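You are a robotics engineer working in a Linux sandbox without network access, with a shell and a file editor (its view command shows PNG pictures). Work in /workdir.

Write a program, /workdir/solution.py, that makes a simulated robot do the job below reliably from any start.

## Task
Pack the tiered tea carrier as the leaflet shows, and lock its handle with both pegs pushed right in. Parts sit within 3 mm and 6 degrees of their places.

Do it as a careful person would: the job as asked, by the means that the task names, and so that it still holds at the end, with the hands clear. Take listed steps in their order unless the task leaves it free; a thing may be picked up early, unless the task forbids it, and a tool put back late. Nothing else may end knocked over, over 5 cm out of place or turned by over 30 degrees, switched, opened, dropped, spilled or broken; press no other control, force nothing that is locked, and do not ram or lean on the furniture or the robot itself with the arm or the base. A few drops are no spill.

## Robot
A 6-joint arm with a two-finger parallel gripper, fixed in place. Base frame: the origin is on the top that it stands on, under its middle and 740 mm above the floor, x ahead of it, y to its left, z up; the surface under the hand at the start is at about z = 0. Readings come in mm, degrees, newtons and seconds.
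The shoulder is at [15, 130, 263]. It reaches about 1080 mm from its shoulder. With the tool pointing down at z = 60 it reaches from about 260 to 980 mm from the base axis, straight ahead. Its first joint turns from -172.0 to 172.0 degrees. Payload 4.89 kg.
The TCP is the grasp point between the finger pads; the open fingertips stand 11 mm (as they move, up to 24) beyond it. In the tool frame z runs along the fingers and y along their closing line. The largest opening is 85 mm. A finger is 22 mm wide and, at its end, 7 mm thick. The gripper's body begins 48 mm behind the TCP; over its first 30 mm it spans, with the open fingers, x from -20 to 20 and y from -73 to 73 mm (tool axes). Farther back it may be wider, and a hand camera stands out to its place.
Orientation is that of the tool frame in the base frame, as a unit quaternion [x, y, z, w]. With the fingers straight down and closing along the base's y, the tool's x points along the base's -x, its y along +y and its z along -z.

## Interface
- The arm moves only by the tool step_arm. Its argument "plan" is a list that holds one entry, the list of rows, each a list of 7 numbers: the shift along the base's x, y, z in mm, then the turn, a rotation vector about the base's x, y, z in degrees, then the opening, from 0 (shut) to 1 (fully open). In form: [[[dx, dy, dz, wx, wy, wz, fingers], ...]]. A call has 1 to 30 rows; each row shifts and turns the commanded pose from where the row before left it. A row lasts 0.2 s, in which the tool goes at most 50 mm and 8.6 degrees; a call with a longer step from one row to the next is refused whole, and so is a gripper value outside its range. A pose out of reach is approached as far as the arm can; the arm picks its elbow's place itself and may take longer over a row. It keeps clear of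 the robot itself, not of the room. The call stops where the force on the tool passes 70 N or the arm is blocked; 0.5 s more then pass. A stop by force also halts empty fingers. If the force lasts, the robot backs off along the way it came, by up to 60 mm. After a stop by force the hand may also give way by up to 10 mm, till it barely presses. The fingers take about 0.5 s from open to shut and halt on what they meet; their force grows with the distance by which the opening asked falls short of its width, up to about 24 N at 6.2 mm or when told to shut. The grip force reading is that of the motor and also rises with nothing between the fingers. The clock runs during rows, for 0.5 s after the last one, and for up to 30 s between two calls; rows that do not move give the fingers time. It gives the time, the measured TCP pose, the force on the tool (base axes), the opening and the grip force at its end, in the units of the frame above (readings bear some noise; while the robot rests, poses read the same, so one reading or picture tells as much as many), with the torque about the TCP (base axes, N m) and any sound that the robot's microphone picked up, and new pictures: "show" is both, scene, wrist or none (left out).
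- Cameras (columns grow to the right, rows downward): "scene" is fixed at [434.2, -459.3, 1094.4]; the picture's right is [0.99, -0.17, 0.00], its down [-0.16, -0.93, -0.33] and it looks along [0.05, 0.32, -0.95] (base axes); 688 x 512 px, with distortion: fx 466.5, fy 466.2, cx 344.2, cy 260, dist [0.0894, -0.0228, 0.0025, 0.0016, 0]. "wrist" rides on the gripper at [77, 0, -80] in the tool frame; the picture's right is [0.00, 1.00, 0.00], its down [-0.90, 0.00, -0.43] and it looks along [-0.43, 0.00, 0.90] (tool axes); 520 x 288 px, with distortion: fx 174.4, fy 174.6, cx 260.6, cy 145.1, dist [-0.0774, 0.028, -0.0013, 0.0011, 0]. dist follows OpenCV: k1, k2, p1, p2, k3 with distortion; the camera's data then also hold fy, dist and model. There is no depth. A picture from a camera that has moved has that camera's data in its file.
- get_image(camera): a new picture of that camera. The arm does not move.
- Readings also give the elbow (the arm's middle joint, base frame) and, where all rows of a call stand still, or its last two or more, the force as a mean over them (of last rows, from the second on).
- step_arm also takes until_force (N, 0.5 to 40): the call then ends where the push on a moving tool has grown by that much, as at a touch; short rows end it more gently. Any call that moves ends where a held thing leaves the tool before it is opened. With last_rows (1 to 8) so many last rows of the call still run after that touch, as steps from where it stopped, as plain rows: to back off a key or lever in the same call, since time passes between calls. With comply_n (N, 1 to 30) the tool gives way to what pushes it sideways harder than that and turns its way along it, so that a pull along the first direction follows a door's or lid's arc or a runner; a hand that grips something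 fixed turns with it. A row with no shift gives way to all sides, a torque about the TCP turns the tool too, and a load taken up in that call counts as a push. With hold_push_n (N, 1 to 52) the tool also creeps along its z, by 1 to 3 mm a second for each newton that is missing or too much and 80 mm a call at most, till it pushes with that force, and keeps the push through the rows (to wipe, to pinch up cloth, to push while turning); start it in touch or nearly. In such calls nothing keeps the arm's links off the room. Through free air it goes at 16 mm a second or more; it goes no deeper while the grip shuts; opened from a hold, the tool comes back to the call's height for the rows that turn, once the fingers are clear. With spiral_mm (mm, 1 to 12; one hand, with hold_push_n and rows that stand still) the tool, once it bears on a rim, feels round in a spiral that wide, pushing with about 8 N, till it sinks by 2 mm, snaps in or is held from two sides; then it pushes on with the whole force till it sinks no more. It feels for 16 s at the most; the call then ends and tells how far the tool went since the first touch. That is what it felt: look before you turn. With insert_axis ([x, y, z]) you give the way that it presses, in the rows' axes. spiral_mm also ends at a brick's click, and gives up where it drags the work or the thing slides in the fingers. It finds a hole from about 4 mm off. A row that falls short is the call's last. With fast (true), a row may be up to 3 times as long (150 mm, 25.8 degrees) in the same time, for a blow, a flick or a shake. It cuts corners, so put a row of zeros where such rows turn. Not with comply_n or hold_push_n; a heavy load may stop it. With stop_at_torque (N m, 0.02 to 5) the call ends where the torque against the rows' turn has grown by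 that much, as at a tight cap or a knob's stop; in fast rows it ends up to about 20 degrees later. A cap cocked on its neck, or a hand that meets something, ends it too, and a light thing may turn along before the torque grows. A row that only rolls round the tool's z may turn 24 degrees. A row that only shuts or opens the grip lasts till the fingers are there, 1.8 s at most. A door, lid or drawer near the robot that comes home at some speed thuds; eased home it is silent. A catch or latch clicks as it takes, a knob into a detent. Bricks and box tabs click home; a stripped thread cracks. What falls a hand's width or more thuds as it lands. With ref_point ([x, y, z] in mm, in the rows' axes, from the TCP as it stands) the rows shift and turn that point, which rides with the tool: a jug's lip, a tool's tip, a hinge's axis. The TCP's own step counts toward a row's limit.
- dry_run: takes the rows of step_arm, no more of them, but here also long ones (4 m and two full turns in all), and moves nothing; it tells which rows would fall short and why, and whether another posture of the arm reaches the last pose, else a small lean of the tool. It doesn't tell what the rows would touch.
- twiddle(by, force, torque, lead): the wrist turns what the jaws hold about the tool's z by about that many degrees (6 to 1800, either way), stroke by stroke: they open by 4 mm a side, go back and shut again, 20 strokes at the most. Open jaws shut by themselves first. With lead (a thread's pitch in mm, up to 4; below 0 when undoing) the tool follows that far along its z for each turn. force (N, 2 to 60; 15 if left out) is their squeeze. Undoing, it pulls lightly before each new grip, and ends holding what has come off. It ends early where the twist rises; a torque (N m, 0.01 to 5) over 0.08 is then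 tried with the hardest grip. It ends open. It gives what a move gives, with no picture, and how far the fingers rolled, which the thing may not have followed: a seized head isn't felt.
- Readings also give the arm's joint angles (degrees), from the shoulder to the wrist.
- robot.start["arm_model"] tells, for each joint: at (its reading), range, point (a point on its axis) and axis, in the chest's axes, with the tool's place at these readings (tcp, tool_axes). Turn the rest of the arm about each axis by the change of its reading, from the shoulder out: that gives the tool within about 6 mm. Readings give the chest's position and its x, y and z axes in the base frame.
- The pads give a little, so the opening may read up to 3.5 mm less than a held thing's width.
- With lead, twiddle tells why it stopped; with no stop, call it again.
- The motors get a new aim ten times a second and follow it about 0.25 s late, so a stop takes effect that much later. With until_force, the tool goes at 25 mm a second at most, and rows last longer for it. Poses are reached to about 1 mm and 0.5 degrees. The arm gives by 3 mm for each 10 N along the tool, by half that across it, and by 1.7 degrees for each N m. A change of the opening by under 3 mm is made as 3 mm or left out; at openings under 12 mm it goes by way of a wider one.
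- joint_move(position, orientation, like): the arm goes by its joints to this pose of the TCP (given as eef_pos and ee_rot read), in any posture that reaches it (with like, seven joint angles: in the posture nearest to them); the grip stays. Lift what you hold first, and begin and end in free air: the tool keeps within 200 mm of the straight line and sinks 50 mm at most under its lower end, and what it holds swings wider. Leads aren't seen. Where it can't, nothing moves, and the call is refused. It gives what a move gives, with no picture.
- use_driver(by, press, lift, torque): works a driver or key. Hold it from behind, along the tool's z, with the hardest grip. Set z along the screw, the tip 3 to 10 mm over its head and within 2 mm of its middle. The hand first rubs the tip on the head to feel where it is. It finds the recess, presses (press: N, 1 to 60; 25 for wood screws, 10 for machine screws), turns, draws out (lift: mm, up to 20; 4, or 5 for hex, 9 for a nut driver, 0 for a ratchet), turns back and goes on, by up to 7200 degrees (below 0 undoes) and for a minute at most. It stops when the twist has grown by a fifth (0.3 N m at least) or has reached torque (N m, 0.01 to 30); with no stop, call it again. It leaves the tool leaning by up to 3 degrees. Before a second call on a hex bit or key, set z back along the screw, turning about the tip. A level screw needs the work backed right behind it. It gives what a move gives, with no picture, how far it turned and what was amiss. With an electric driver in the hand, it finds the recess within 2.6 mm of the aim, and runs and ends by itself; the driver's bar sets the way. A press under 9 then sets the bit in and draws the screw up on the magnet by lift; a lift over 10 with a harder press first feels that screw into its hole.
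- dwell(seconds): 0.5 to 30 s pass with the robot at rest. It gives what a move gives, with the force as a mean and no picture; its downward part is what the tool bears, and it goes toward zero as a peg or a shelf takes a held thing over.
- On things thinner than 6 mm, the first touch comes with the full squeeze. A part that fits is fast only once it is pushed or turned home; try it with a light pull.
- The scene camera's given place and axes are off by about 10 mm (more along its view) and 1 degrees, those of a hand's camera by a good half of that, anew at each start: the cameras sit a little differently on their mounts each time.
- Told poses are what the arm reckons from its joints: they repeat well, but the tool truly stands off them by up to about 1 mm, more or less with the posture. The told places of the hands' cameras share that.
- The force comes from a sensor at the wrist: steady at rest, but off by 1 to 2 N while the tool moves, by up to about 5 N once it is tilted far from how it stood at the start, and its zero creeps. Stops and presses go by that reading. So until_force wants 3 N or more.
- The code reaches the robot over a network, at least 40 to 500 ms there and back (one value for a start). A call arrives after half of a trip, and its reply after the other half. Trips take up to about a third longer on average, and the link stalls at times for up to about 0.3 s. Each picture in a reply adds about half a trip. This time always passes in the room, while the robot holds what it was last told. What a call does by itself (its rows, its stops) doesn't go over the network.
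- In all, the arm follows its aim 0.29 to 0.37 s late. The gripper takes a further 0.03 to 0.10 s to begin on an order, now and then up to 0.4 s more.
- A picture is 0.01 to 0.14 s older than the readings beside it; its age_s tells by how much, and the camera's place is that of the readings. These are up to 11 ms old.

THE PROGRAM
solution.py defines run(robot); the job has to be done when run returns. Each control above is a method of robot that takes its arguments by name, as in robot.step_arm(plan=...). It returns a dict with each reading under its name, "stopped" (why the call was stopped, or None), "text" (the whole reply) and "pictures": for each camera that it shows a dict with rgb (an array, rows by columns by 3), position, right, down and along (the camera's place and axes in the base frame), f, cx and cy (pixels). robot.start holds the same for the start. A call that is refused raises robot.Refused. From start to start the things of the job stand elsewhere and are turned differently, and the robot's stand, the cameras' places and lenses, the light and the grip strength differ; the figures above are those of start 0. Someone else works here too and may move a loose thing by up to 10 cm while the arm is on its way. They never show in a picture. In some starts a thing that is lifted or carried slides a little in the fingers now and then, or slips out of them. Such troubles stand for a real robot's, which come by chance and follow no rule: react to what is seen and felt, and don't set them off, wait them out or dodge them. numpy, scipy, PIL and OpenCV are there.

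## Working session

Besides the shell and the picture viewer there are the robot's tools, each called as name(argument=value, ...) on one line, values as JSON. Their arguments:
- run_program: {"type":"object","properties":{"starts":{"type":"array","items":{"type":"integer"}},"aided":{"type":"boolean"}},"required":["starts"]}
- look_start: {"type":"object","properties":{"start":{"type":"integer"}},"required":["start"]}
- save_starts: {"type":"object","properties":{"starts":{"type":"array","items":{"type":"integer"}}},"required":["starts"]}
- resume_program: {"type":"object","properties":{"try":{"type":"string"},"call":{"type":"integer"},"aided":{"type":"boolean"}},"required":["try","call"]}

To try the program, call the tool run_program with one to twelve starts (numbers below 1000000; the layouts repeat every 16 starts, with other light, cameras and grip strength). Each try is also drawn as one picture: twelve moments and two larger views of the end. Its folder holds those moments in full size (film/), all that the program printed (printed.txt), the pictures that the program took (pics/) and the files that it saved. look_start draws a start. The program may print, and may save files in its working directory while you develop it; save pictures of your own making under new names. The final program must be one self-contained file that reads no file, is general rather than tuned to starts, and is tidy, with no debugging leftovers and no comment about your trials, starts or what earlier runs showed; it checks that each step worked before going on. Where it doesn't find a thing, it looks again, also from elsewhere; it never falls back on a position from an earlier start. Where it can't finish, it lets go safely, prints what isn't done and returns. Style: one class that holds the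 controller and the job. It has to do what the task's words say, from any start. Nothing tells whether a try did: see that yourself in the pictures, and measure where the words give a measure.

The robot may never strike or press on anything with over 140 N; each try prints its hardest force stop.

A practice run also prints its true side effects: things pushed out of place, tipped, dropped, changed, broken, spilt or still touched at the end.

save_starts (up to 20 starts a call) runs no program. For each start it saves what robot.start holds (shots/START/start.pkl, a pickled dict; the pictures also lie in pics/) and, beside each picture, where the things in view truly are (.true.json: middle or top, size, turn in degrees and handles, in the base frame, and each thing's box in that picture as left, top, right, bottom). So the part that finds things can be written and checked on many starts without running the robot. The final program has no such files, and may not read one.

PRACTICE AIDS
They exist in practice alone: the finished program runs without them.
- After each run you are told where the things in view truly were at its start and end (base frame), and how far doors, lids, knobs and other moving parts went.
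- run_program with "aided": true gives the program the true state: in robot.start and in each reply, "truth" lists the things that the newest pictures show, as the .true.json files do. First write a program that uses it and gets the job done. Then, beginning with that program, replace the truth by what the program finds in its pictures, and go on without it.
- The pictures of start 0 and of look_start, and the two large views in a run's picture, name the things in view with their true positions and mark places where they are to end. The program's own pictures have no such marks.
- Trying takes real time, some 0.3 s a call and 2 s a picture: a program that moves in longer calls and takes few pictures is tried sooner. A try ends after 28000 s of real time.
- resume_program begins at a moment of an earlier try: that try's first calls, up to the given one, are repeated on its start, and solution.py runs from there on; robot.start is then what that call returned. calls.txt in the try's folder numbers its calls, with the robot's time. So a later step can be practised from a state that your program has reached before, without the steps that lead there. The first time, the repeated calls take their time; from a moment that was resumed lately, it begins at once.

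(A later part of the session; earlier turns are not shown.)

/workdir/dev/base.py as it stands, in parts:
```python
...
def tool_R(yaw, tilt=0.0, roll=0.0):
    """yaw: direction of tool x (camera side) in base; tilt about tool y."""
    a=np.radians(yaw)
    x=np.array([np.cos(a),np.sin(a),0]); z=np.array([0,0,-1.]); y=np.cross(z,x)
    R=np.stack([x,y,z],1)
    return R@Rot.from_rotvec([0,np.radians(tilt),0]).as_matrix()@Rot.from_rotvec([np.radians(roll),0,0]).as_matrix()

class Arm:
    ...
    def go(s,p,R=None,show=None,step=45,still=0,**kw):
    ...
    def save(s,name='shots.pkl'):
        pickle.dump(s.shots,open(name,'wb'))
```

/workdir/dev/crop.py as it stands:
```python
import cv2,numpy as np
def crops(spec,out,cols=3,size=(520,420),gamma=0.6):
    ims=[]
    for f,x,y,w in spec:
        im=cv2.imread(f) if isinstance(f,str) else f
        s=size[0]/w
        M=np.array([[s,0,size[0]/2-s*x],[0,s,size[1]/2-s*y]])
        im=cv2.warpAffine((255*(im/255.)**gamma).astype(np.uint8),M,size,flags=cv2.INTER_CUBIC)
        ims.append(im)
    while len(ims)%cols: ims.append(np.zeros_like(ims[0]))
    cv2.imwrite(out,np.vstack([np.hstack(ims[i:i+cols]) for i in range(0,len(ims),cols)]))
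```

```bash
cd /workdir; python3 -c "
import json,pickle,math
for s in (0,16,1,17,13,29,15,31):
    t=json.load(open(f'/workdir/shots/{s}/pics/000_scene.true.json'))
    d=pickle.load(open(f'/workdir/shots/{s}/start.pkl','rb'))
    w=d['pictures']['wrist']
    print(s,d['eef_pos'],d['pictures']['scene']['position'],d['pictures']['scene']['f'],w['f'],w['cx'],w['cy'],w['dist'],w['position']-d['eef_pos'], len(t['things']))
    print('   ',' '.join(f\"{x['name'].split()[0][:3]}{x['name'].split()[-1][:3]}({x['centre'][0]:.0f},{x['centre'][1]:.0f},{x['yaw']:.0f})\" for x in t['things']))
import cv2,numpy as np
ims=[cv2.resize(cv2.imread(f'shots/{s}/pics/000_scene.png'),None,fx=.6,fy=.6,interpolation=cv2.INTER_AREA) for s in range(16,32)]
cv2.imwrite('v/a.png',np.vstack([np.hstack(ims[i:i+4]) for i in range(0,16,4)]))
"
```

```text
0 [563.5, 315.5, 310.5] [ 434.2 -459.3 1094.4] 466.5 174.4 260.6 145.1 [-0.0774  0.028  -0.0013  0.0011  0.    ] [-77.   -1.5  79.6] 12
    carfra(523,-25,46) cadtie(413,185,-90) grecad(337,-29,-76) yelcad(260,300,5) cuptie(218,104,-40) tascup(729,-485,174) tascup(691,-370,-95) tascup(798,-224,94) carlid(719,-125,136) carhan(317,-134,133) locpeg(458,-195,52) locpeg(533,-196,-171)
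16 [467.7, -50.9, 354.8] [ 528.9 -451.7 1118.8] 523.8 174.4 260.6 145.1 [-0.0774  0.028  -0.0013  0.0011  0.    ] [-76.8   0.8  79.9] 12
    carfra(523,-25,46) cadtie(413,185,-90) grecad(337,-29,-76) yelcad(260,300,5) cuptie(218,104,-40) tascup(729,-484,174) tascup(691,-370,-94) tascup(798,-224,94) carlid(719,-125,136) carhan(317,-134,133) locpeg(458,-195,52) locpeg(533,-195,-171)
1 [447.6, 268.0, 306.7] [ 496.    37.6 1159.7] 510.9 174.4 260.6 145.1 [-0.0774  0.028  -0.0013  0.0011  0.    ] [-77.6   0.5  79.6] 12
    carfra(527,391,30) cadtie(240,387,86) grecad(-42,260,19) yelcad(30,341,-3) cuptie(157,185,-25) tascup(773,337,-111) tascup(925,361,-128) tascup(825,417,147) carlid(689,97,-67) carhan(420,154,-149) locpeg(704,324,-111) locpeg(710,247,-103)
17 [466.2, -48.5, 306.9] [ 802.8   61.1 1098.6] 466.8 174.4 260.6 145.1 [-0.0774  0.028  -0.0013  0.0011  0.    ] [-76.1  -0.5  79.3] 12
    carfra(527,391,30) cadtie(240,387,86) grecad(-42,260,18) yelcad(30,341,-4) cuptie(157,185,-25) tascup(773,336,-111) tascup(925,361,-128) tascup(825,417,147) carlid(689,97,-67) carhan(420,154,-149) locpeg(704,324,-111) locpeg(710,247,-104)
13 [150.5, -421.5, 276.2] [1082.3  310.3  704.9] 630.9 174.4 260.6 145.1 [-0.0774  0.028  -0.0013  0.0011  0.    ] [-76.9   1.1  79.9] 13
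    carfra(467,-342,-95) cadtie(655,-527,-60) grecad(821,-413,68) yelcad(939,-293,61) cuptie(743,-192,-171) tascup(350,-196,61) tascup(131,-292,116) tascup(249,-384,-86) carlid(293,-59,179) carhan(509,-132,24) locpeg(359,-333,106) locpeg(269,-325,77) tealea(257,-561,180)
29 [616.0, -194.7, 282.3] [-125.    41.6  783.6] 663.2 174.4 260.6 145.1 [-0.0774  0.028  -0.0013  0.0011  0.    ] [-76.6  -1.1  79.9] 12
    carfra(467,-342,-95) cadtie(656,-527,-60) grecad(821,-413,68) yelcad(940,-292,61) cuptie(743,-191,-171) tascup(350,-196,61) tascup(131,-292,116) tascup(249,-384,-86) carlid(293,-59,179) carhan(509,-132,24) locpeg(359,-332,106) locpeg(269,-325,77)
15 [190.3, 450.5, 334.1] [ 496.7 -129.3 1135.3] 542.3 174.4 260.6 145.1 [-0.0774  0.028  -0.0013  0.0011  0.    ] [-76.1   0.2  80.2] 12
    carfra(434,298,-34) cadtie(197,303,-3) grecad(0,160,-102) yelcad(163,418,12) cuptie(202,102,-10) tascup(600,36,164) tascup(949,106,38) tascup(538,443,176) carlid(737,256,-162) carhan(428,46,2) locpeg(590,198,-137) locpeg(844,102,151)
31 [310.8, 339.5, 269.5] [ 640.1 -150.7 1481. ] 670.7 174.4 260.6 145.1 [-0.0774  0.028  -0.0013  0.0011  0.    ] [-78.1  -0.5  79.7] 13
    carfra(434,298,-34) cadtie(197,303,-3) grecad(0,160,-102) yelcad(163,418,12) cuptie(202,102,-10) tascup(600,36,164) tascup(949,106,38) tascup(538,443,176) carlid(737,256,-162) carhan(428,46,2) locpeg(590,198,-137) locpeg(844,102,151) tealea(616,593,-3)
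```

View /workdir/v/a.png

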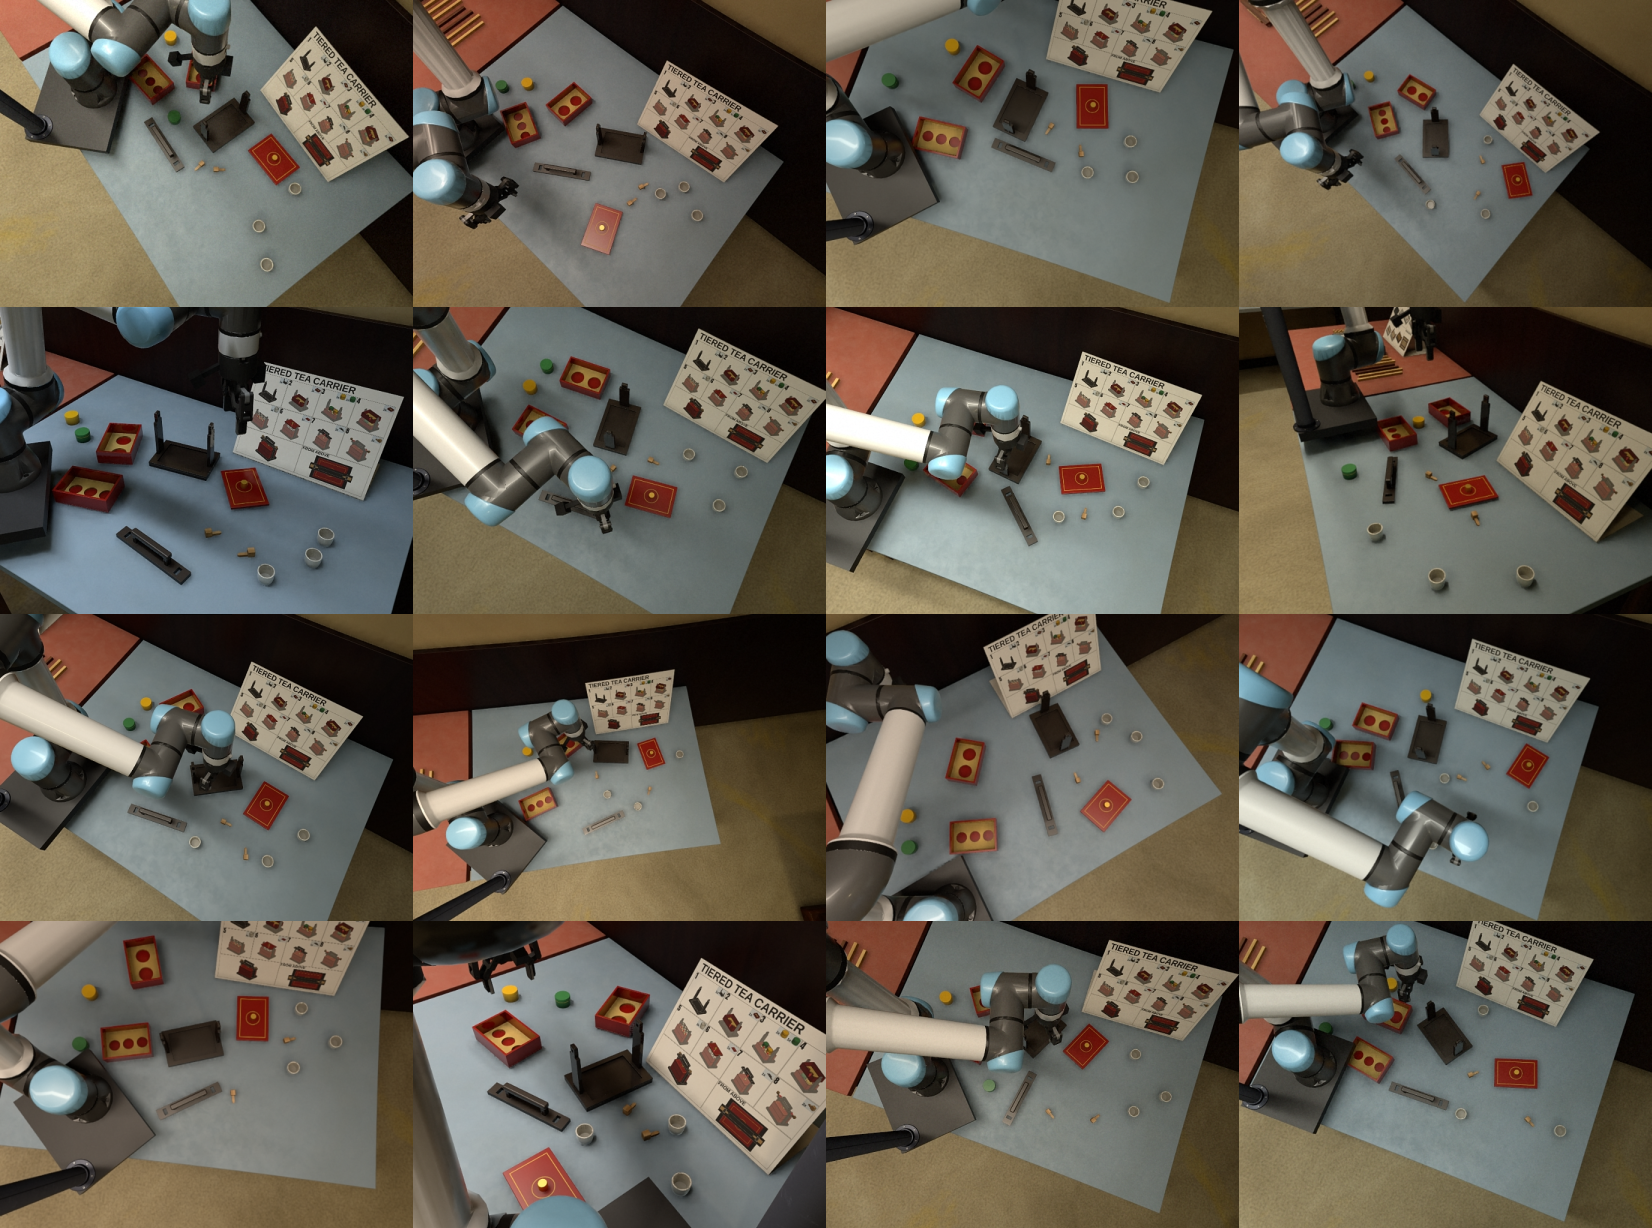

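```bash
cd /workdir; cat > dev/fitdim.py <<'EOF'
import numpy as np, pickle, cv2, sys
from scipy.spatial.transform import Rotation as Rot
from scipy.optimize import least_squares
def load(run):
    S=pickle.load(open(f'/workdir/runs/{run}/shots.pkl','rb'))
    out=[]
    for s in S:
        if 'wrist' in s['pictures']:
            w=dict(s['pictures']['wrist']); w['tag']=s.get('tag',''); w['p']=np.array(s['eef_pos']); w['Rt']=Rot.from_quat(s['ee_rot']).as_matrix(); w['s']=s
            w['R']=Rot.from_matrix(np.stack([w['right'],w['down'],w['along']],1)).as_matrix()
            w['im']=cv2.GaussianBlur(w['rgb'].astype(np.float32),(0,0),0.6)
            out.append(w)
    return out
def cam(w,he):
    return w['position']+w['R']@he[:3], w['R']@Rot.from_rotvec(np.radians(he[3:6])).as_matrix()
def proj(w,he,P):
    c,R=cam(w,he); q=(P-c)@R; z=np.maximum(q[:,2],1e-3); x=q[:,0]/z; y=q[:,1]/z; r2=x*x+y*y
    k1,k2,p1,p2,k3=w['dist']; g=1+k1*r2+k2*r2*r2
    u=x*g+2*p1*x*y+p2*(r2+2*x*x); v=y*g+p1*(r2+2*y*y)+2*p2*x*y
    return np.stack([w['f']*u+w['cx'],w['fy']*v+w['cy']],1), (q[:,2]>20)&(r2<3.5)
def seg(a,b,n,m=0.08):
    a=np.array(a,float); b=np.array(b,float); t=np.linspace(m,1-m,n)[:,None]
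    return a+t*(b-a), np.tile((b-a)/np.linalg.norm(b-a),(n,1))
def rect(x0,x1,y0,y1,z,nx,ny): return [seg((x0,y0,z),(x1,y0,z),nx),seg((x0,y1,z),(x1,y1,z),nx),seg((x0,y0,z),(x0,y1,z),ny),seg((x1,y0,z),(x1,y1,z),ny)]
def verts(x0,x1,y0,y1,z0,z1,n): return [seg((x,y,z0),(x,y,z1),n) for x in (x0,x1) for y in (y0,y1)]
def circ(x,y,z,r,n):
    a=np.arange(n)*2*np.pi/n
    return np.stack([x+r*np.cos(a),y+r*np.sin(a),z+0*a],1),np.stack([-np.sin(a),np.cos(a),0*a],1)
def hidden(P,c,boxes,eps=0.4):
    h=np.zeros(len(P),bool); d=c-P; d[np.abs(d)<1e-9]=1e-9
    for b in boxes:
        lo=np.array(b[0::2])+eps; hi=np.array(b[1::2])-eps
        t0=(lo-P)/d; t1=(hi-P)/d
        h|=np.maximum(np.minimum(t0,t1).max(1),0)<np.minimum(np.maximum(t0,t1).min(1),1)
    return h
def pose(q):
    return Rot.from_euler('z',q[2],degrees=True).as_matrix(), np.array([q[0],q[1],0.])
FM=np.zeros((288,520),np.uint8)
cv2.fillPoly(FM,[np.array([(30,288),(110,220),(150,212),(183,170),(208,170),(208,215),(190,250),(205,266),(320,266),(340,250),(324,215),(324,170),(350,170),(385,212),(430,220),(510,288)])],1)
def search(w,uv,n,rng):
    s=np.arange(-rng-1.5,rng+1.51,0.25); t=np.stack([-n[:,1],n[:,0]],1); prof=0
    for k in (-1,0,1):
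        g=(uv[:,None]+s[None,:,None]*n[:,None]+k*t[:,None]).astype(np.float32)
        prof=prof+cv2.remap(w['im'],g[...,0],g[...,1],cv2.INTER_CUBIC,borderMode=cv2.BORDER_REPLICATE)/3
    d=np.linalg.norm(prof[:,4:]-prof[:,:-4],axis=2); s=s[2:-2]
    pk=(d[:,2:-2]>=d[:,1:-3])&(d[:,2:-2]>d[:,3:-1])
    sc=np.where(pk,np.minimum(d[:,2:-2],60)*np.exp(-0.5*(s[2:-2]/(0.7*rng))**2),0)
    i=sc.argmax(1)+2; r=np.arange(len(uv)); a,b,c=d[r,i-2],d[r,i],d[r,i+2]
    off=s[i]+0.5*np.clip(0.5*(a-c)/np.minimum(a-2*b+c,-1e-6),-1,1)
    return off,np.where(sc.max(1)>0,b,0)
def pts(model,D):
    E,B=model(D)
    names=sum([[k]*sum(len(e[0]) for e in v) for k,v in E.items()],[])
    E=sum(E.values(),[])
    return np.vstack([e[0] for e in E]),np.vstack([e[1] for e in E]),B,np.array(names)
def corr(w,he,q,P,T,B,rng,others=(),sep=2.5):
    R,t=pose(q); c,_=cam(w,he); W=P@R.T+t
    uv,ok=proj(w,he,W); uv2,_=proj(w,he,W+T@R.T*0.5); d=uv2-uv; L=np.linalg.norm(d,axis=1); d/=L[:,None]+1e-9
    n=np.stack([d[:,1],-d[:,0]],1)
    ok&=~hidden(P,(c-t)@R,B)&(uv[:,0]>5)&(uv[:,0]<515)&(uv[:,1]>5)&(uv[:,1]<283)&(L>0.1)
    for q2,B2 in others:
        R2,t2=pose(q2); ok&=~hidden((W-t2)@R2,(c-t2)@R2,B2,-2)
    ii=np.clip(uv.round().astype(int),0,[519,287]); ok&=FM[ii[:,1],ii[:,0]]==0
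    i=np.flatnonzero(ok)
    if len(i)<5: return None
    dd=uv[i][None]-uv[i][:,None]; dn=np.abs((dd*n[i][:,None]).sum(2)); dt=np.abs((dd*d[i][:,None]).sum(2))
    par=np.abs(n[i]@n[i].T)>0.9
    off3=np.linalg.norm(np.cross(P[i][None]-P[i][:,None],T[i][:,None]),axis=2)>2.0
    crowd=(par&(dn<sep)&(dt<7)&off3).any(1)
    off,mag=search(w,uv[i],n[i],rng)
    g=(mag>10)&~crowd
    return i[g],uv[i][g]+off[g,None]*n[i][g],n[i][g],np.minimum(mag[g]/40,1)
EOF
cat > dev/models.py <<'EOF'
from fitdim import *
def tier(D,k):
    a,b,h,w,f,zt=D['t_a'],D['t_b'],D['t_h'],D['t_w'],D['t_f'],D[k+'_z']
    E={'rim':rect(-a,a,-b,b,h,20,14),'inner':rect(-a+w,a-w,-b+w,b-w,h,20,14),'tray':rect(-a+w,a-w,-b+w,b-w,zt,14,10)}
    xs=[-1,1] if k=='cad' else [-1,0,1]
    E['pocket']=[circ(x*D[k+'_x'],0,zt,D[k+'_r'],24) for x in xs]
    E['low']=rect(-a,a,-b,b,f,14,10)
    return E,[(-a,a,-b,-b+w,f,h),(-a,a,b-w,b,f,h),(-a,-a+w,-b,b,f,h),(a-w,a,-b,b,f,h),(-a,a,-b,b,f,zt)]
def frame(D):
    a,b,h=D['f_a'],D['f_b'],D['f_h']; x0,x1,pw,ph,tw,th=D['f_x0'],D['f_x1'],D['f_pw'],D['f_ph'],D['f_tw'],D['f_th']
    E={'top':rect(-a,a,-b,b,h,24,16),'low':rect(-a,a,-b,b,0,12,8),'recess':rect(-D['f_ra'],D['f_ra'],-D['f_rb'],D['f_rb'],h,14,10),'post':[],'shoulder':[],'tenon':[],'ttop':[],'hole':[]}
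    B=[(-a,a,-b,b,0,h)]
    for s in (-1,1):
        l,r=sorted((s*x0,s*x1))
        E['post']+=verts(l,r,-pw,pw,h,ph,16); E['tenon']+=verts(l,r,-tw,tw,ph,th-3,6)
        E['shoulder']+=[seg((x,y*tw,ph),(x,y*pw,ph),2,.3) for x in (l,r) for y in (-1,1)]+[seg((l,y,ph),(r,y,ph),2,.3) for y in (-pw,pw)]
        E['ttop']+=[seg((x,-tw+2,th),(x,tw-2,th),4) for x in (l+D['f_ch'],r-D['f_ch'])]
        E['hole']+=[seg((x,-3,z),(x,3,z),3) for x in (l,r) for z in (D['f_h0'],D['f_h1'])]+[seg((x,y,D['f_h0']),(x,y,D['f_h1']),3,.25) for x in (l,r) for y in (-D['f_hw'],D['f_hw'])]
        B+=[(l,r,-pw,pw,0,ph),(l,r,-tw,tw,0,th-2)]
    return E,B
def lid(D):
    a,b,h=D['l_a'],D['l_b'],D['l_h']; ga,gb,gw=D['l_ga'],D['l_gb'],D['l_gw']; r=D['l_kr']
    E={'top':rect(-a,a,-b,b,h,20,14),'low':rect(-a,a,-b,b,D['l_f'],12,8),'gold':rect(-ga-gw,ga+gw,-gb-gw,gb+gw,h,12,8)+rect(-ga+gw,ga-gw,-gb+gw,gb-gw,h,12,8),'knob':[circ(0,0,D['l_kh'],r,16)]}
    return E,[(-a,a,-b,b,D['l_f'],h),(-r*.8,r*.8,-r*.8,r*.8,h,D['l_kh'])]
def handle(D):
    a,b,h=D['h_a'],D['h_b'],D['h_h']; ga,gb,g0,g1=D['h_ga'],D['h_gb'],D['h_g0'],D['h_g1']
    E={'top':rect(-a,a,-b,b,h,30,6),'low':rect(-a,a,-b,b,0,16,4),'slot':[],'grip':rect(-ga,ga,-gb,gb,g1,20,3),'glow':rect(-ga,ga,-gb,gb,g0,20,3),'leg':[]}
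    B=[(-a,a,-b,b,0,h),(-ga,ga,-gb,gb,g0,g1)]
    for s in (-1,1):
        l,r=sorted((s*D['h_s0'],s*D['h_s1'])); E['slot']+=rect(l,r,-D['h_sw'],D['h_sw'],h,3,5)
        l,r=sorted((s*D['h_l0'],s*D['h_l1'])); E['leg']+=verts(l,r,-D['h_lw'],D['h_lw'],h,g0,5); B+=[(l,r,-D['h_lw'],D['h_lw'],h,g0)]
    return E,B
def peg(D):
    x0,x1,x2,w,h,sw,z0,z1=D['p_x0'],D['p_x1'],D['p_x2'],D['p_w'],D['p_h'],D['p_sw'],D['p_z0'],D['p_z1']
    E={'head':rect(x0,x1,-w,w,h,5,5),'hv':verts(x0,x1,-w,w,0,h,4),'hlow':rect(x0,x1,-w,w,0,4,4),'shank':[seg((x1,y,z),(x2-5,y,z),7) for y in (-sw,sw) for z in (z0,z1)],'tip':[seg((x2,-1.5,z),(x2,1.5,z),2) for z in ((z0+z1)/2,)]}
    return E,[(x0,x1,-w,w,0,h),(x1,x2-4,-sw,sw,z0,z1)]
def caddy(D): return {'top':[circ(0,0,D['c_h'],D['c_r'],36)]},[]
def cup(D): return {'top':[circ(0,0,D['u_h'],D['u_r'],36)]},[]
D0=dict(t_a=80,t_b=55,t_h=51,t_w=5,t_f=3,cad_z=12,cad_x=32,cad_r=25,cup_z=12,cup_x=46,cup_r=18,
 f_a=97,f_b=63,f_h=12,f_x0=82,f_x1=91,f_pw=18,f_ph=138,f_tw=10,f_th=168,f_ra=76,f_rb=50,f_ch=1.5,f_h0=150,f_h1=159,f_hw=4.5,
 l_a=80,l_b=55,l_h=11,l_f=3,l_ga=70,l_gb=45,l_gw=1,l_kr=9,l_kh=31,
 h_a=114,h_b=18,h_h=10,h_ga=65,h_gb=7,h_g0=40,h_g1=52,h_s0=81,h_s1=92,h_sw=11,h_l0=50,h_l1=60,h_lw=6,
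 p_x0=-21.5,p_x1=-3.5,p_x2=21.5,p_w=8,p_h=20,p_sw=4,p_z0=1,p_z1=8,c_h=33,c_r=24,u_h=32.5,u_r=20)
M={'cad':lambda D:tier(D,'cad'),'cupt':lambda D:tier(D,'cup'),'frame':frame,'lid':lid,'handle':handle,'peg':peg,'peg2':peg,'yel':caddy,'gre':caddy,'cup':cup}
Q0={'cad':[413,185,-90],'cupt':[218,104,-40],'frame':[523,-25,46],'lid':[719,-125,136],'handle':[317,-134,133],'peg':[458,-195,232],'peg2':[533,-196,9],'yel':[260,300,0],'gre':[337,-29,0],'cup':[691,-370,0]}
def draw(w,he,Q,D,scale=3,gamma=0.6):
    im=cv2.resize((255*(w['rgb'][...,::-1]/255.)**gamma).astype(np.uint8),None,fx=scale,fy=scale,interpolation=cv2.INTER_CUBIC)
    for k,q in Q.items():
        P,T,B,_=pts(M[k],D); R,t=pose(q); c,_=cam(w,he)
        uv,ok=proj(w,he,P@R.T+t); ok&=~hidden(P,(c-t)@R,B)
        for u in uv[ok]: cv2.circle(im,tuple((((u+.5)*scale-.5)*8).round().astype(int).tolist()),10,(255,255,0),-1,cv2.LINE_AA,3)
    return im
def fit(W,he,Q,D,free,keys,rng,only=None,fithe=True):
    C=[]
    for wi,w in enumerate(W):
        for k in keys:
            P,T,B,nm=pts(M[k],D)
            if np.linalg.norm(w['position']-[*Q[k][:2],20])>400: continue
            c=corr(w,he,Q[k],P,T,B,rng,[(Q[j],M[j](D)[1]) for j in Q if j!=k])
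            if c is None: continue
            if only: g=np.isin(nm[c[0]],only); c=[x[g] for x in c]
            if len(c[0]): C.append((w,k,*c))
    def unpack(x):
        D2=dict(D); D2.update(zip(free,x[6+3*len(keys):])); Q2=dict(Q); Q2.update({k:x[6+3*i:9+3*i] for i,k in enumerate(keys)})
        return (x[:6] if fithe else he),Q2,D2
    x0=np.r_[he,np.concatenate([Q[k] for k in keys]),[D[k] for k in free]]
    def res(x):
        h,Q2,D2=unpack(x); PP={}
        for k in keys: R,t=pose(Q2[k]); PP[k]=pts(M[k],D2)[0]@R.T+t
        return np.concatenate([((proj(w,h,PP[k][i])[0]-uv)*n).sum(1)*wt for w,k,i,uv,n,wt in C]+[(x-x0)*0.05])
    r=least_squares(res,x0,loss='cauchy',f_scale=max(0.3,rng/8),max_nfev=8)
    f=r.fun[:-len(x0)]
    print('rng',rng,'n',len(f),'med %.3f'%np.median(np.abs(f)),np.round(r.x[:6],2))
    return unpack(r.x)
EOF
cat > dev/t1.py <<'EOF'
from models import *
W=load('002_start0')+load('003_start0')
A=np.array([np.r_[(w['position']-w['p'])@w['Rt'],Rot.from_matrix(w['Rt'].T@w['R']).as_rotvec(degrees=True),(w['Rt'].T@w['R'])[:,2]] for w in W]); print(A.mean(0).round(4),A.std(0).round(3))
he=np.zeros(6); Q={k:np.array(v,float) for k,v in Q0.items()}; D=dict(D0)
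for rng in (10,8,5,3,2):
    he,Q,D=fit(W,he,Q,D,[],['cad','cupt','frame','lid','handle','yel','gre'],rng,only=['rim','top'])
print({k:v.round(2) for k,v in Q.items()})
pickle.dump((he,Q,D),open('/workdir/dev/fit1.pkl','wb'))
tags=[(i,w['tag']) for i,w in enumerate(W)]; print(tags)
EOF
cd dev; time python3 t1.py
```

```text
[ 7.67889e+01 -6.78900e-01 -7.95834e+01 -1.99532e+01 -1.99356e+01
  8.83682e+01 -4.29500e-01  3.00000e-04  9.03100e-01] [0.776 0.686 0.267 0.079 0.087 0.054 0.001 0.001 0.001]
rng 10 n 4456 med 0.624 [-2.88  3.56 -0.18  0.11 -0.26 -0.4 ]
rng 8 n 4485 med 0.466 [-2.83  3.37 -0.14  0.05 -0.31 -0.4 ]
rng 5 n 4399 med 0.375 [-2.98  3.32 -0.22  0.03 -0.28 -0.37]
rng 3 n 4240 med 0.274 [-3.18  3.35 -0.32  0.01 -0.25 -0.33]
rng 2 n 4130 med 0.243 [-3.16  3.37 -0.38  0.01 -0.25 -0.32]
{'cad': array([412.74, 183.76, -90.56]), 'cupt': array([217.65, 102.59, -39.7 ]), 'frame': array([522.62, -29.06,  45.84]), 'lid': array([ 719.09, -126.49,  135.48]), 'handle': array([ 316.05, -136.  ,  132.59]), 'peg': array([ 458., -195.,  232.]), 'peg2': array([ 533., -196.,    9.]), 'yel': array([260.47, 298.96, -54.09]), 'gre': array([336.64, -30.47, -49.38]), 'cup': array([ 691., -370.,    0.])}
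[(0, ''), (1, ''), (2, ''), (3, ''), (4, ''), (5, ''), (6, ''), (7, ''), (8, ''), (9, ''), (10, ''), (11, 'caddy tier'), (12, 'caddy tier'), (13, 'caddy tier'), (14, 'caddy tier'), (15, 'caddy tier'), (16, 'caddy tier'), (17, 'yellow'), (18, 'yellow'), (19, 'yellow'), (20, 'yellow'), (21, 'cup tier'), (22, 'cup tier'), (23, 'cup tier'), (24, 'cup tier'), (25, 'handle'), (26, 'handle'), (27, 'handle'), (28, 'handle'), (29, 'handle'), (30, 'handle'), (31, 'peg'), (32, 'peg'), (33, 'peg'), (34, 'peg'), (35, 'cup'), (36, 'cup'), (37, 'cup'), (38, 'cup'), (39, 'tenon'), (40, 'tenon'), (41, 'tenon'), (42, 'tenon'), (43, 'tenon'), (44, 'tenon'), (45, 'frame'), (46, 'frame'), (47, 'frame'), (48, 'frame')]/workdir/dev/fitdim.py:63: RuntimeWarning: invalid value encountered in cast
  ii=np.clip(uv.round().astype(int),0,[519,287]); ok&=FM[ii[:,1],ii[:,0]]==0

real	0m15.856s
user	0m18.220s
sys	0m0.540s
```

```bash
cd /workdir/dev; cat > t2.py <<'EOF'
from models import *
W=load('002_start0')+load('003_start0')
Rc=Rot.from_rotvec([-19.9532,-19.9356,88.3682],degrees=True).as_matrix()
print(Rc.round(4))
a=np.arcsin(0.4295); print(np.degrees(a))
Rc=np.array([[0,1,0],[-np.cos(a),0,-np.sin(a)],[-np.sin(a),0,np.cos(a)]]).T
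A=[];b=[]
for w in W:
    Rt=w['R']@Rc.T
    A.append(np.hstack([Rt,np.eye(3)])); b.append(w['position']-w['p'])
x=np.linalg.lstsq(np.vstack(A),np.concatenate(b),rcond=None)[0]; print(x.round(2),(np.vstack(A)@x-np.concatenate(b)).std())
for w in W[::3]:
    Rt=w['R']@Rc.T
    print(w['p'],(w['position']-w['p']-Rt@[77,0,-80]).round(2),((w['position']-w['p'])@Rt).round(2),Rot.from_matrix(Rt@w['Rt'].T).as_rotvec(degrees=True).round(2),w['s']['joint angles'][-1])
EOF
python3 t2.py
```

```text
[[ 3.000e-04 -9.031e-01 -4.295e-01]
 [ 1.000e+00  3.000e-04  3.000e-04]
 [-1.000e-04 -4.295e-01  9.031e-01]]
25.43583307395584
[ 7.684e+01  2.000e-02 -8.001e+01  8.000e-02 -1.190e+00 -4.500e-01] 0.1676472968463645
[499.5 100.  330.2] [ 0.24 -1.07 -0.57] [ 76.77  -1.07 -79.43] [-0.02  0.06 -0.01] -4.7
[476.1  21.1 277.8] [ 0.22 -1.23 -0.56] [ 75.99  -0.72 -79.44] [-0.01  0.18 -0.06] 28.4
[470.8 -24.7 249.1] [ 0.58 -0.92 -0.52] [ 76.42  -0.92 -79.48] [0.02 0.1  0.11] -22.5
[ 722.  -127.    83.4] [ 0.06 -1.38 -0.56] [ 75.99  -0.94 -79.44] [-0.02  0.05  0.08] 21.8
[440.8 184.6 107.1] [-0.04 -0.97 -0.32] [ 76.93  -0.97 -79.69] [-0.05  0.1   0.02] 5.7
[409.3 191.5 130.2] [ 0.08 -1.49 -0.63] [ 75.67  -0.68 -79.37] [-0.1   0.06  0.09] 69.1
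[253.9 292.9  76.1] [ 0.12 -1.08 -0.3 ] [ 77.8   -0.78 -79.93] [ 0.05 -0.02  0.01] -19.4
[259.5 117.6 148.5] [ 0.11 -1.28 -0.48] [ 76.09   0.92 -79.52] [-0.06  0.08 -0.01] 125.4
[264.8 110.2 147.8] [-0.16 -1.17 -0.31] [ 76.45   1.04 -79.69] [ 0.07  0.19 -0.02] 153.2
[ 348.2 -104.7  111.3] [ 0.2  -1.07 -0.19] [ 76.51   0.91 -79.62] [-0.    0.12  0.03] 107.5
[ 310.3 -139.3  120.3] [ 0.2  -0.86 -0.4 ] [ 77.45  -0.77 -79.6 ] [0.06 0.14 0.05] -100.3
[ 470.1 -178.9   52.1] [ 0.2  -1.25 -0.29] [ 77.87  -0.92 -79.72] [ 0.    0.14 -0.01] -93.5
[ 721.1 -370.4   64.6] [ 0.48 -1.56 -0.52] [ 76.37  -1.55 -79.68] [-0.01 -0.03  0.03] -33.9
[472.4 -77.3 210.1] [ 0.01 -1.04 -0.47] [ 77.74  -0.73 -79.53] [-0.    0.07  0.07] -75.1
[451.9 -86.  210.6] [ 0.62 -1.39 -0.59] [ 76.68  -1.39 -79.2 ] [0.05 0.03 0.05] -39.9
[489.3   8.6 220.8] [ 0.02 -1.11 -0.64] [ 76.22  -0.78 -79.36] [-0.02  0.03  0.1 ] 27.1
[512.  -35.6 226.5] [ 0.29 -1.54 -0.45] [ 77.8   -1.28 -79.4 ] [0.06 0.03 0.03] -62.2
```

```bash
cd /workdir/dev; python3 - <<'EOF'
import re
s=open('fitdim.py').read()
s=s.replace("            w['im']=","            w['told']=w['position']; Rt=w['R']@RC.T; w['position']=w['p']+Rt@[76.84,0,-80]\n            w['im']=")
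s=s.replace("def load(run)","_a=np.radians(25.43); RC=np.array([[0,1,0],[-np.cos(_a),0,-np.sin(_a)],[-np.sin(_a),0,np.cos(_a)]]).T\nnp.seterr(all='ignore')\ndef load(run)")
open('fitdim.py','w').write(s)
EOF
cat > t1.py <<'EOF'
from models import *
from crop import crops
W=load('002_start0')+load('003_start0')
he=np.array([-3.16,3.37,-0.38,0.01,-0.25,-0.32]); Q={k:np.array(v,float) for k,v in Q0.items()}; D=dict(D0)
for rng in (3,2,1.5):
    he,Q,D=fit(W,he,Q,D,['l_h','h_h'],['cad','cupt','lid','handle','yel','gre'],rng,only=['rim','top'])
print({k:v.round(2) for k,v in Q.items()},D['l_h'],D['h_h'])
pickle.dump((he,Q,D),open('/workdir/dev/fit1.pkl','wb'))
sp=[]
for i,k,z,wd,dx in [(11,'cad',30,220,0),(21,'cupt',30,180,0),(47,'frame',60,200,0),(44,'frame',150,120,86),(41,'frame',150,90,-86),(27,'handle',20,220,0),(25,'handle',20,200,0),(8,'lid',10,220,0),(32,'peg',10,80,0)]:
    R,t=pose(Q[k]); u=proj(W[i],he,(t+R@[dx,0,z])[None])[0][0]
    sp.append((draw(W[i],he,{k:Q[k]},D,scale=4),u[0]*4,u[1]*4,wd*4))
crops(sp,'/workdir/v/a.png',size=(500,400),gamma=1)
EOF
python3 t1.py
```

```text
rng 3 n 3209 med 0.198 [-2.94  2.74 -0.54 -0.18 -0.27 -0.36]
rng 2 n 3172 med 0.145 [-2.97  2.61 -0.43 -0.2  -0.25 -0.37]
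rng 1.5 n 3161 med 0.143 [-2.96  2.61 -0.44 -0.2  -0.25 -0.37]
{'cad': array([412.76, 185.1 , -90.53]), 'cupt': array([217.48, 103.47, -39.56]), 'frame': array([523., -25.,  46.]), 'lid': array([ 719.12, -125.08,  135.76]), 'handle': array([ 316.84, -134.31,  132.45]), 'peg': array([ 458., -195.,  232.]), 'peg2': array([ 533., -196.,    9.]), 'yel': array([260.26, 300.23, -21.01]), 'gre': array([336.81, -29.5 ,   0.93]), 'cup': array([ 691., -370.,    0.])} 12.62917298055016 11.99550041614916
```

View /workdir/v/a.png

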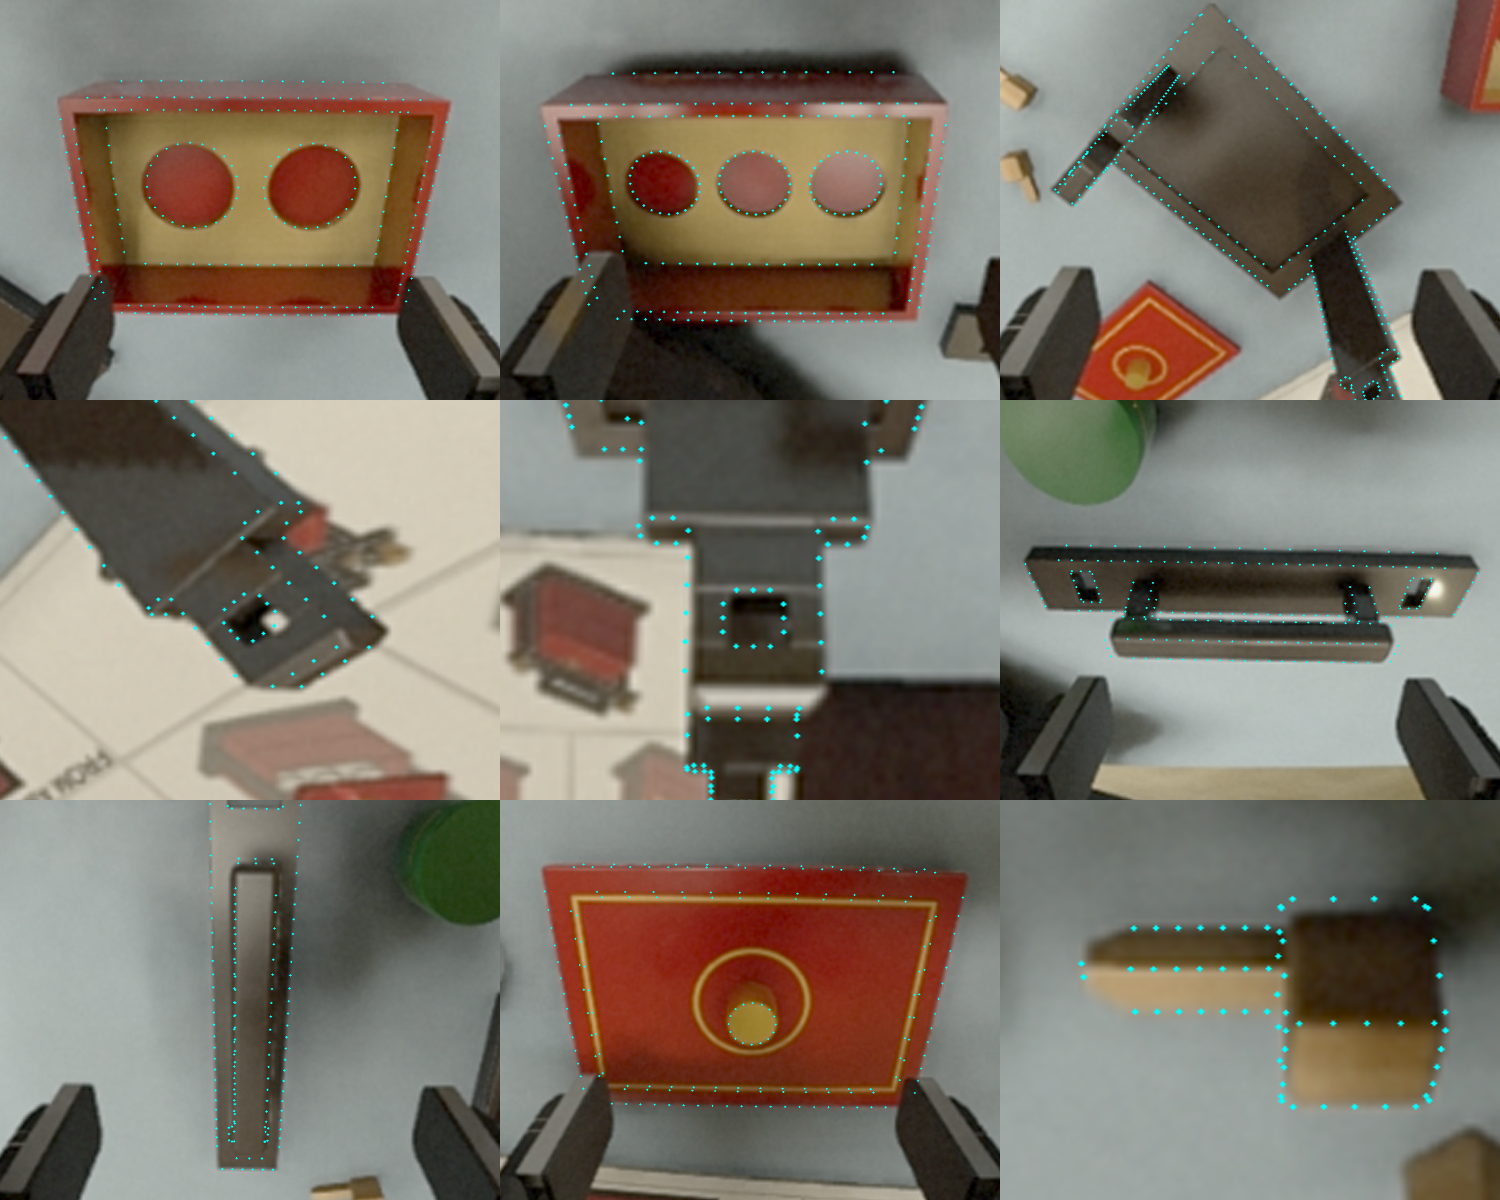

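```bash
cd /workdir/dev; cat > t3.py <<'EOF'
from models import *
W=load('002_start0')+load('003_start0')
he,Q,D=pickle.load(open('fit1.pkl','rb'))
D.update(t_w=6,h_ga=68,h_gb=8,h_l0=52,h_l1=62,f_ra=73,f_rb=48,l_f=4,t_f=4)
for keys,pre in [(['cad','cupt'],('t_','cad_','cup_')),(['frame'],('f_',)),(['lid'],('l_',)),(['handle'],('h_',)),(['peg','peg2'],('p_',)),(['yel','gre','cup'],('c_','u_'))]:
    free=[k for k in D if k.startswith(pre) and k not in('p_x0',)]
    for rng in (3,2,1.5,1.5):
        _,Q,D=fit(W,he,Q,D,free,keys,rng,fithe=False)
    print({k:Q[k].round(2) for k in keys},{k:round(float(D[k]),2) for k in free})
pickle.dump((he,Q,D),open('/workdir/dev/fit2.pkl','wb'))
EOF
time python3 t3.py | grep -v "rng [23] "
```

```text
rng 1.5 n 4140 med 0.140 [-2.96  2.61 -0.44 -0.2  -0.25 -0.37]
rng 1.5 n 4141 med 0.140 [-2.96  2.61 -0.44 -0.2  -0.25 -0.37]
{'cad': array([412.71, 185.  , -90.51]), 'cupt': array([217.59, 103.62, -39.61])} {'t_a': 79.91, 't_b': 54.87, 't_h': 51.01, 't_w': 5.79, 't_f': 5.34, 'cad_z': 14.17, 'cad_x': 34.06, 'cad_r': 25.03, 'cup_z': 14.32, 'cup_x': 47.08, 'cup_r': 18.68}
rng 1.5 n 3055 med 0.166 [-2.96  2.61 -0.44 -0.2  -0.25 -0.37]
rng 1.5 n 3058 med 0.165 [-2.96  2.61 -0.44 -0.2  -0.25 -0.37]
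{'frame': array([522.94, -24.99,  45.77])} {'f_a': 96.75, 'f_b': 62.86, 'f_h': 17.82, 'f_x0': 82.58, 'f_x1': 91.76, 'f_pw': 17.55, 'f_ph': 138.76, 'f_tw': 9.89, 'f_th': 168.45, 'f_ra': 74.21, 'f_rb': 49.4, 'f_ch': 1.92, 'f_h0': 151.35, 'f_h1': 159.42, 'f_hw': 4.56}
rng 1.5 n 1032 med 0.186 [-2.96  2.61 -0.44 -0.2  -0.25 -0.37]
rng 1.5 n 1034 med 0.168 [-2.96  2.61 -0.44 -0.2  -0.25 -0.37]
{'lid': array([ 719.09, -125.07,  135.66])} {'l_a': 79.24, 'l_b': 54.03, 'l_h': 14.07, 'l_f': 1.79, 'l_ga': 69.55, 'l_gb': 44.63, 'l_gw': 0.0, 'l_kr': 9.18, 'l_kh': 31.25}
rng 1.5 n 2097 med 0.175 [-2.96  2.61 -0.44 -0.2  -0.25 -0.37]
rng 1.5 n 2129 med 0.174 [-2.96  2.61 -0.44 -0.2  -0.25 -0.37]
{'handle': array([ 316.75, -134.4 ,  132.47])} {'h_a': 114.0, 'h_b': 17.87, 'h_h': 11.93, 'h_ga': 62.62, 'h_gb': 7.3, 'h_g0': 37.41, 'h_g1': 51.94, 'h_s0': 81.36, 'h_s1': 92.71, 'h_sw': 10.81, 'h_l0': 48.61, 'h_l1': 59.48, 'h_lw': 7.15}
rng 1.5 n 1413 med 0.176 [-2.96  2.61 -0.44 -0.2  -0.25 -0.37]
rng 1.5 n 1418 med 0.179 [-2.96  2.61 -0.44 -0.2  -0.25 -0.37]
{'peg': array([ 458.04, -195.59,  231.73]), 'peg2': array([ 532.88, -195.69,   10.  ])} {'p_x1': -4.43, 'p_x2': 20.65, 'p_w': 7.39, 'p_h': 19.57, 'p_sw': 4.17, 'p_z0': 1.31, 'p_z1': 7.82}
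rng 1.5 n 1078 med 0.148 [-2.96  2.61 -0.44 -0.2  -0.25 -0.37]
rng 1.5 n 1081 med 0.144 [-2.96  2.61 -0.44 -0.2  -0.25 -0.37]
{'yel': array([260.28, 300.16, -22.  ]), 'gre': array([336.82, -29.4 , -16.6 ]), 'cup': array([ 690.61, -369.97,    1.18])} {'c_h': 33.18, 'c_r': 23.56, 'u_h': 33.91, 'u_r': 20.06}
real	0m14.880s
user	0m22.200s
sys	0m0.351s
```

```bash
cd /workdir; cat > dev/ex3.py <<'EOF'

def run(robot):
    a=Arm(robot)
    sc=robot.start['pictures']['scene']
    p=sc['position']+sc['along']*560+sc['down']*0; p[2]=330; print(p)
    d=np.degrees(np.arctan2(sc['along'][1],sc['along'][0]))%360
    a.go([450,-200,400],tool_R(180))
    a.go([500,0,400],tool_R(180))
    for yaw,g in [(d,1),(d,0.3),(d-90,0.3),(d-45,0.6),(d-180,0.0)]:
        a.grip=g
        a.go(p,tool_R(yaw),show='both',still=3); print(a.last['opening'])
    a.go([400,-100,330],tool_R(90))
    for g in (1,0.8,0.6,0.45,0.3,0.15,0):
        a.grip=g
        a.go([700,100,150],tool_R(180),show='wrist',still=4); print(a.last['opening'],a.last['grasp_force'])
    a.grip=1
    a.go([400,100,300],tool_R(120))
    for p,y in [((300,150,250),30),((330,0,250),0),((300,-170,250),-30),((100,-320,300),-90)]:
        a.go(p,tool_R(y),show='both',still=1)
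    a.save()
EOF
cat dev/base.py dev/ex3.py > solution.py
```

```text
(no output)
```

run_program(starts=[13], aided=true)

```text
start 13: the program ran to its end; ended at 56 s after 20 calls; force stops 0; side effects: none; picture: runs/005_start13/film.png
truly, at the start (base frame, mm): carrier frame middle [467.0, -342.0, 84.0], turned -95.0 degrees; caddy tier middle [655.0, -527.0, 26.0], turned -60.0 degrees; green tea caddy middle [821.0, -413.0, 17.0], turned 68.0 degrees; yellow tea caddy middle [939.0, -293.0, 17.0], turned 61.0 degrees; cup tier middle [743.0, -192.0, 26.0], turned -171.0 degrees; tasting cup middle [350.0, -196.0, 17.0], turned 61.0 degrees; tasting cup middle [131.0, -292.0, 17.0], turned 116.0 degrees; tasting cup middle [249.0, -384.0, 17.0], turned -86.0 degrees; carrier lid middle [293.0, -59.0, 16.0], turned 179.0 degrees; carrier handle middle [509.0, -132.0, 26.0], turned 24.0 degrees; locking peg middle [359.0, -333.0, 10.0], turned 106.0 degrees; locking peg middle [269.0, -325.0, 10.0], turned 77.0 degrees; tea carrier leaflet middle [257.0, -561.0, 133.0], turned 180.0 degrees
truly, at the end (base frame, mm): carrier frame middle [467.0, -342.0, 84.0], turned -95.0 degrees; caddy tier middle [655.0, -527.0, 26.0], turned -60.0 degrees; green tea caddy middle [821.0, -413.0, 17.0], turned 68.0 degrees; yellow tea caddy middle [939.0, -293.0, 17.0], turned 61.0 degrees; cup tier middle [743.0, -192.0, 26.0], turned -171.0 degrees; tasting cup middle [350.0, -196.0, 17.0], turned 61.0 degrees; tasting cup middle [131.0, -292.0, 17.0], turned 116.0 degrees; tasting cup middle [249.0, -384.0, 17.0], turned -86.0 degrees; carrier lid middle [293.0, -59.0, 16.0], turned 179.0 degrees; carrier handle middle [509.0,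 -132.0, 26.0], turned 24.0 degrees; locking peg middle [359.0, -333.0, 10.0], turned 106.0 degrees; locking peg middle [269.0, -325.0, 10.0], turned 77.0 degrees; tea carrier leaflet middle [257.0, -561.0, 133.0], turned 180.0 degrees
4.9, -9.9, 0.0, 105.7, 95.8, 90.1, -44.9] [-0.1, -0.1, -0.1] 2.7
go [500   0 400] -> [500.2, 0.0, 400.3] ang err 0.26 [-17.6, -9.5, 0.0, 105.3, 95.8, 90.3, -17.5] [0.3, -0.2, 0.4] 4.7
go [783.2 -25.4 330. ] -> [783.0, -25.9, 330.0] ang err 0.49 [-12.9, 31.6, 0.0, 66.1, 97.6, 89.5, -61.0] [-0.5, -0.3, 0.0] 7.6
85.1
go [783.2 -25.4 330. ] -> [783.3, -24.9, 330.7] ang err 0.25 [-12.6, 31.6, 0.0, 66.1, 97.7, 90.1, -61.1] [-0.6, -0.3, -0.3] 9.7
25.6
go [783.2 -25.4 330. ] -> [783.4, -24.6, 329.4] ang err 0.18 [-12.6, 31.7, 0.0, 66.1, 97.7, 90.0, 29.2] [-0.1, -0.2, 0.2] 13.9
25.6
go [783.2 -25.4 330. ] -> [783.3, -25.8, 329.8] ang err 0.23 [-12.7, 31.7, 0.0, 66.0, 97.6, 90.0, -15.8] [0.1, 0.2, -0.3] 17.0
50.8
go [783.2 -25.4 330. ] -> [783.3, -25.7, 329.4] ang err 0.44 [-12.7, 31.7, 0.0, 66.1, 97.7, 89.8, 118.5] [-0.2, -0.1, -0.1] 22.3
0.0
go [ 400 -100  330] -> [399.1, -100.1, 330.5] ang err 0.74 [-38.9, -21.9, 0.0, 124.6, 103.4, 89.8, 51.2] [0.0, 0.0, 0.0] 25.4
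go [700 100 150] -> [701.2, 100.3, 150.6] ang err 0.34 [-2.9, 31.2, 0.0, 95.4, 126.6, 90.3, -2.9] [0.0, -0.3, 0.6] 29.5
85.1 0.0
go [700 100 150] -> [700.5, 99.4, 150.7] ang err 0.34 [-3.0, 31.2, 0.0, 95.5, 126.7, 90.3, -3.0] [0.0, -0.2, 0.3] 31.6
68.4 0.0
go [700 100 150] -> [699.7, 100.1, 149.6] ang err 0.34 [-3.2, 31.1, 0.0, 95.7, 126.8, 89.6, -3.2] [-0.4, 0.0, 0.1] 33.7
51.1 0.0
go [700 100 150] -> [699.7, 100.1, 149.6] ang err 0.34 [-3.2, 31.1, 0.0, 95.7, 126.8, 89.6, -3.2] [-0.2, 0.1, 0.3] 35.8
38.3 0.0
go [700 100 150] -> [699.8, 99.8, 150.5] ang err 0.34 [-3.0, 31.1, 0.0, 95.6, 126.7, 90.3, -3.0] [-0.1, -0.6, 0.5] 37.9
25.2 0.1
go [700 100 150] -> [700.3, 100.6, 149.6] ang err 0.34 [-2.9, 31.2, 0.0, 95.5, 126.8, 90.3, -2.9] [-0.5, -1.0, 0.3] 40.0
12.4 0.2
go [700 100 150] -> [699.8, 100.0, 150.5] ang err 0.34 [-3.2, 31.1, 0.0, 95.7, 126.7, 89.6, -3.2] [-0.3, -0.2, 0.3] 42.1
0.0 26.1
go [400 100 300] -> [399.5, 99.5, 299.3] ang err 0.28 [-5.9, -20.1, 0.0, 128.1, 108.1, 90.1, 54.4] [-0.2, 0.1, 0.3] 44.8
go [300 150 250] -> [300.3, 149.8, 250.3] ang err 0.17 [3.8, -30.9, 0.0, 141.1, 110.1, 90.1, 153.7] [0.2, 0.1, 0.2] 48.3
go [330   0 250] -> [329.4, -0.1, 250.4] ang err 0.16 [-29.9, -34.3, 0.0, 142.4, 108.1, 89.9, 150.0] [-0.1, 0.0, -0.1] 50.6
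go [ 300 -170  250] -> [300.3, -169.6, 250.1] ang err 0.13 [-62.3, -28.5, 0.0, 140.1, 111.6, 90.0, 147.7] [-0.2, 0.1, 0.0] 52.9
go [ 100 -320  300] -> [100.3, -320.1, 300.1] ang err 0.11 [-107.5, -25.8, 0.0, 131.2, 105.5, 89.9, 162.5] [-0.4, -0.5, 0.0] 56.0
```

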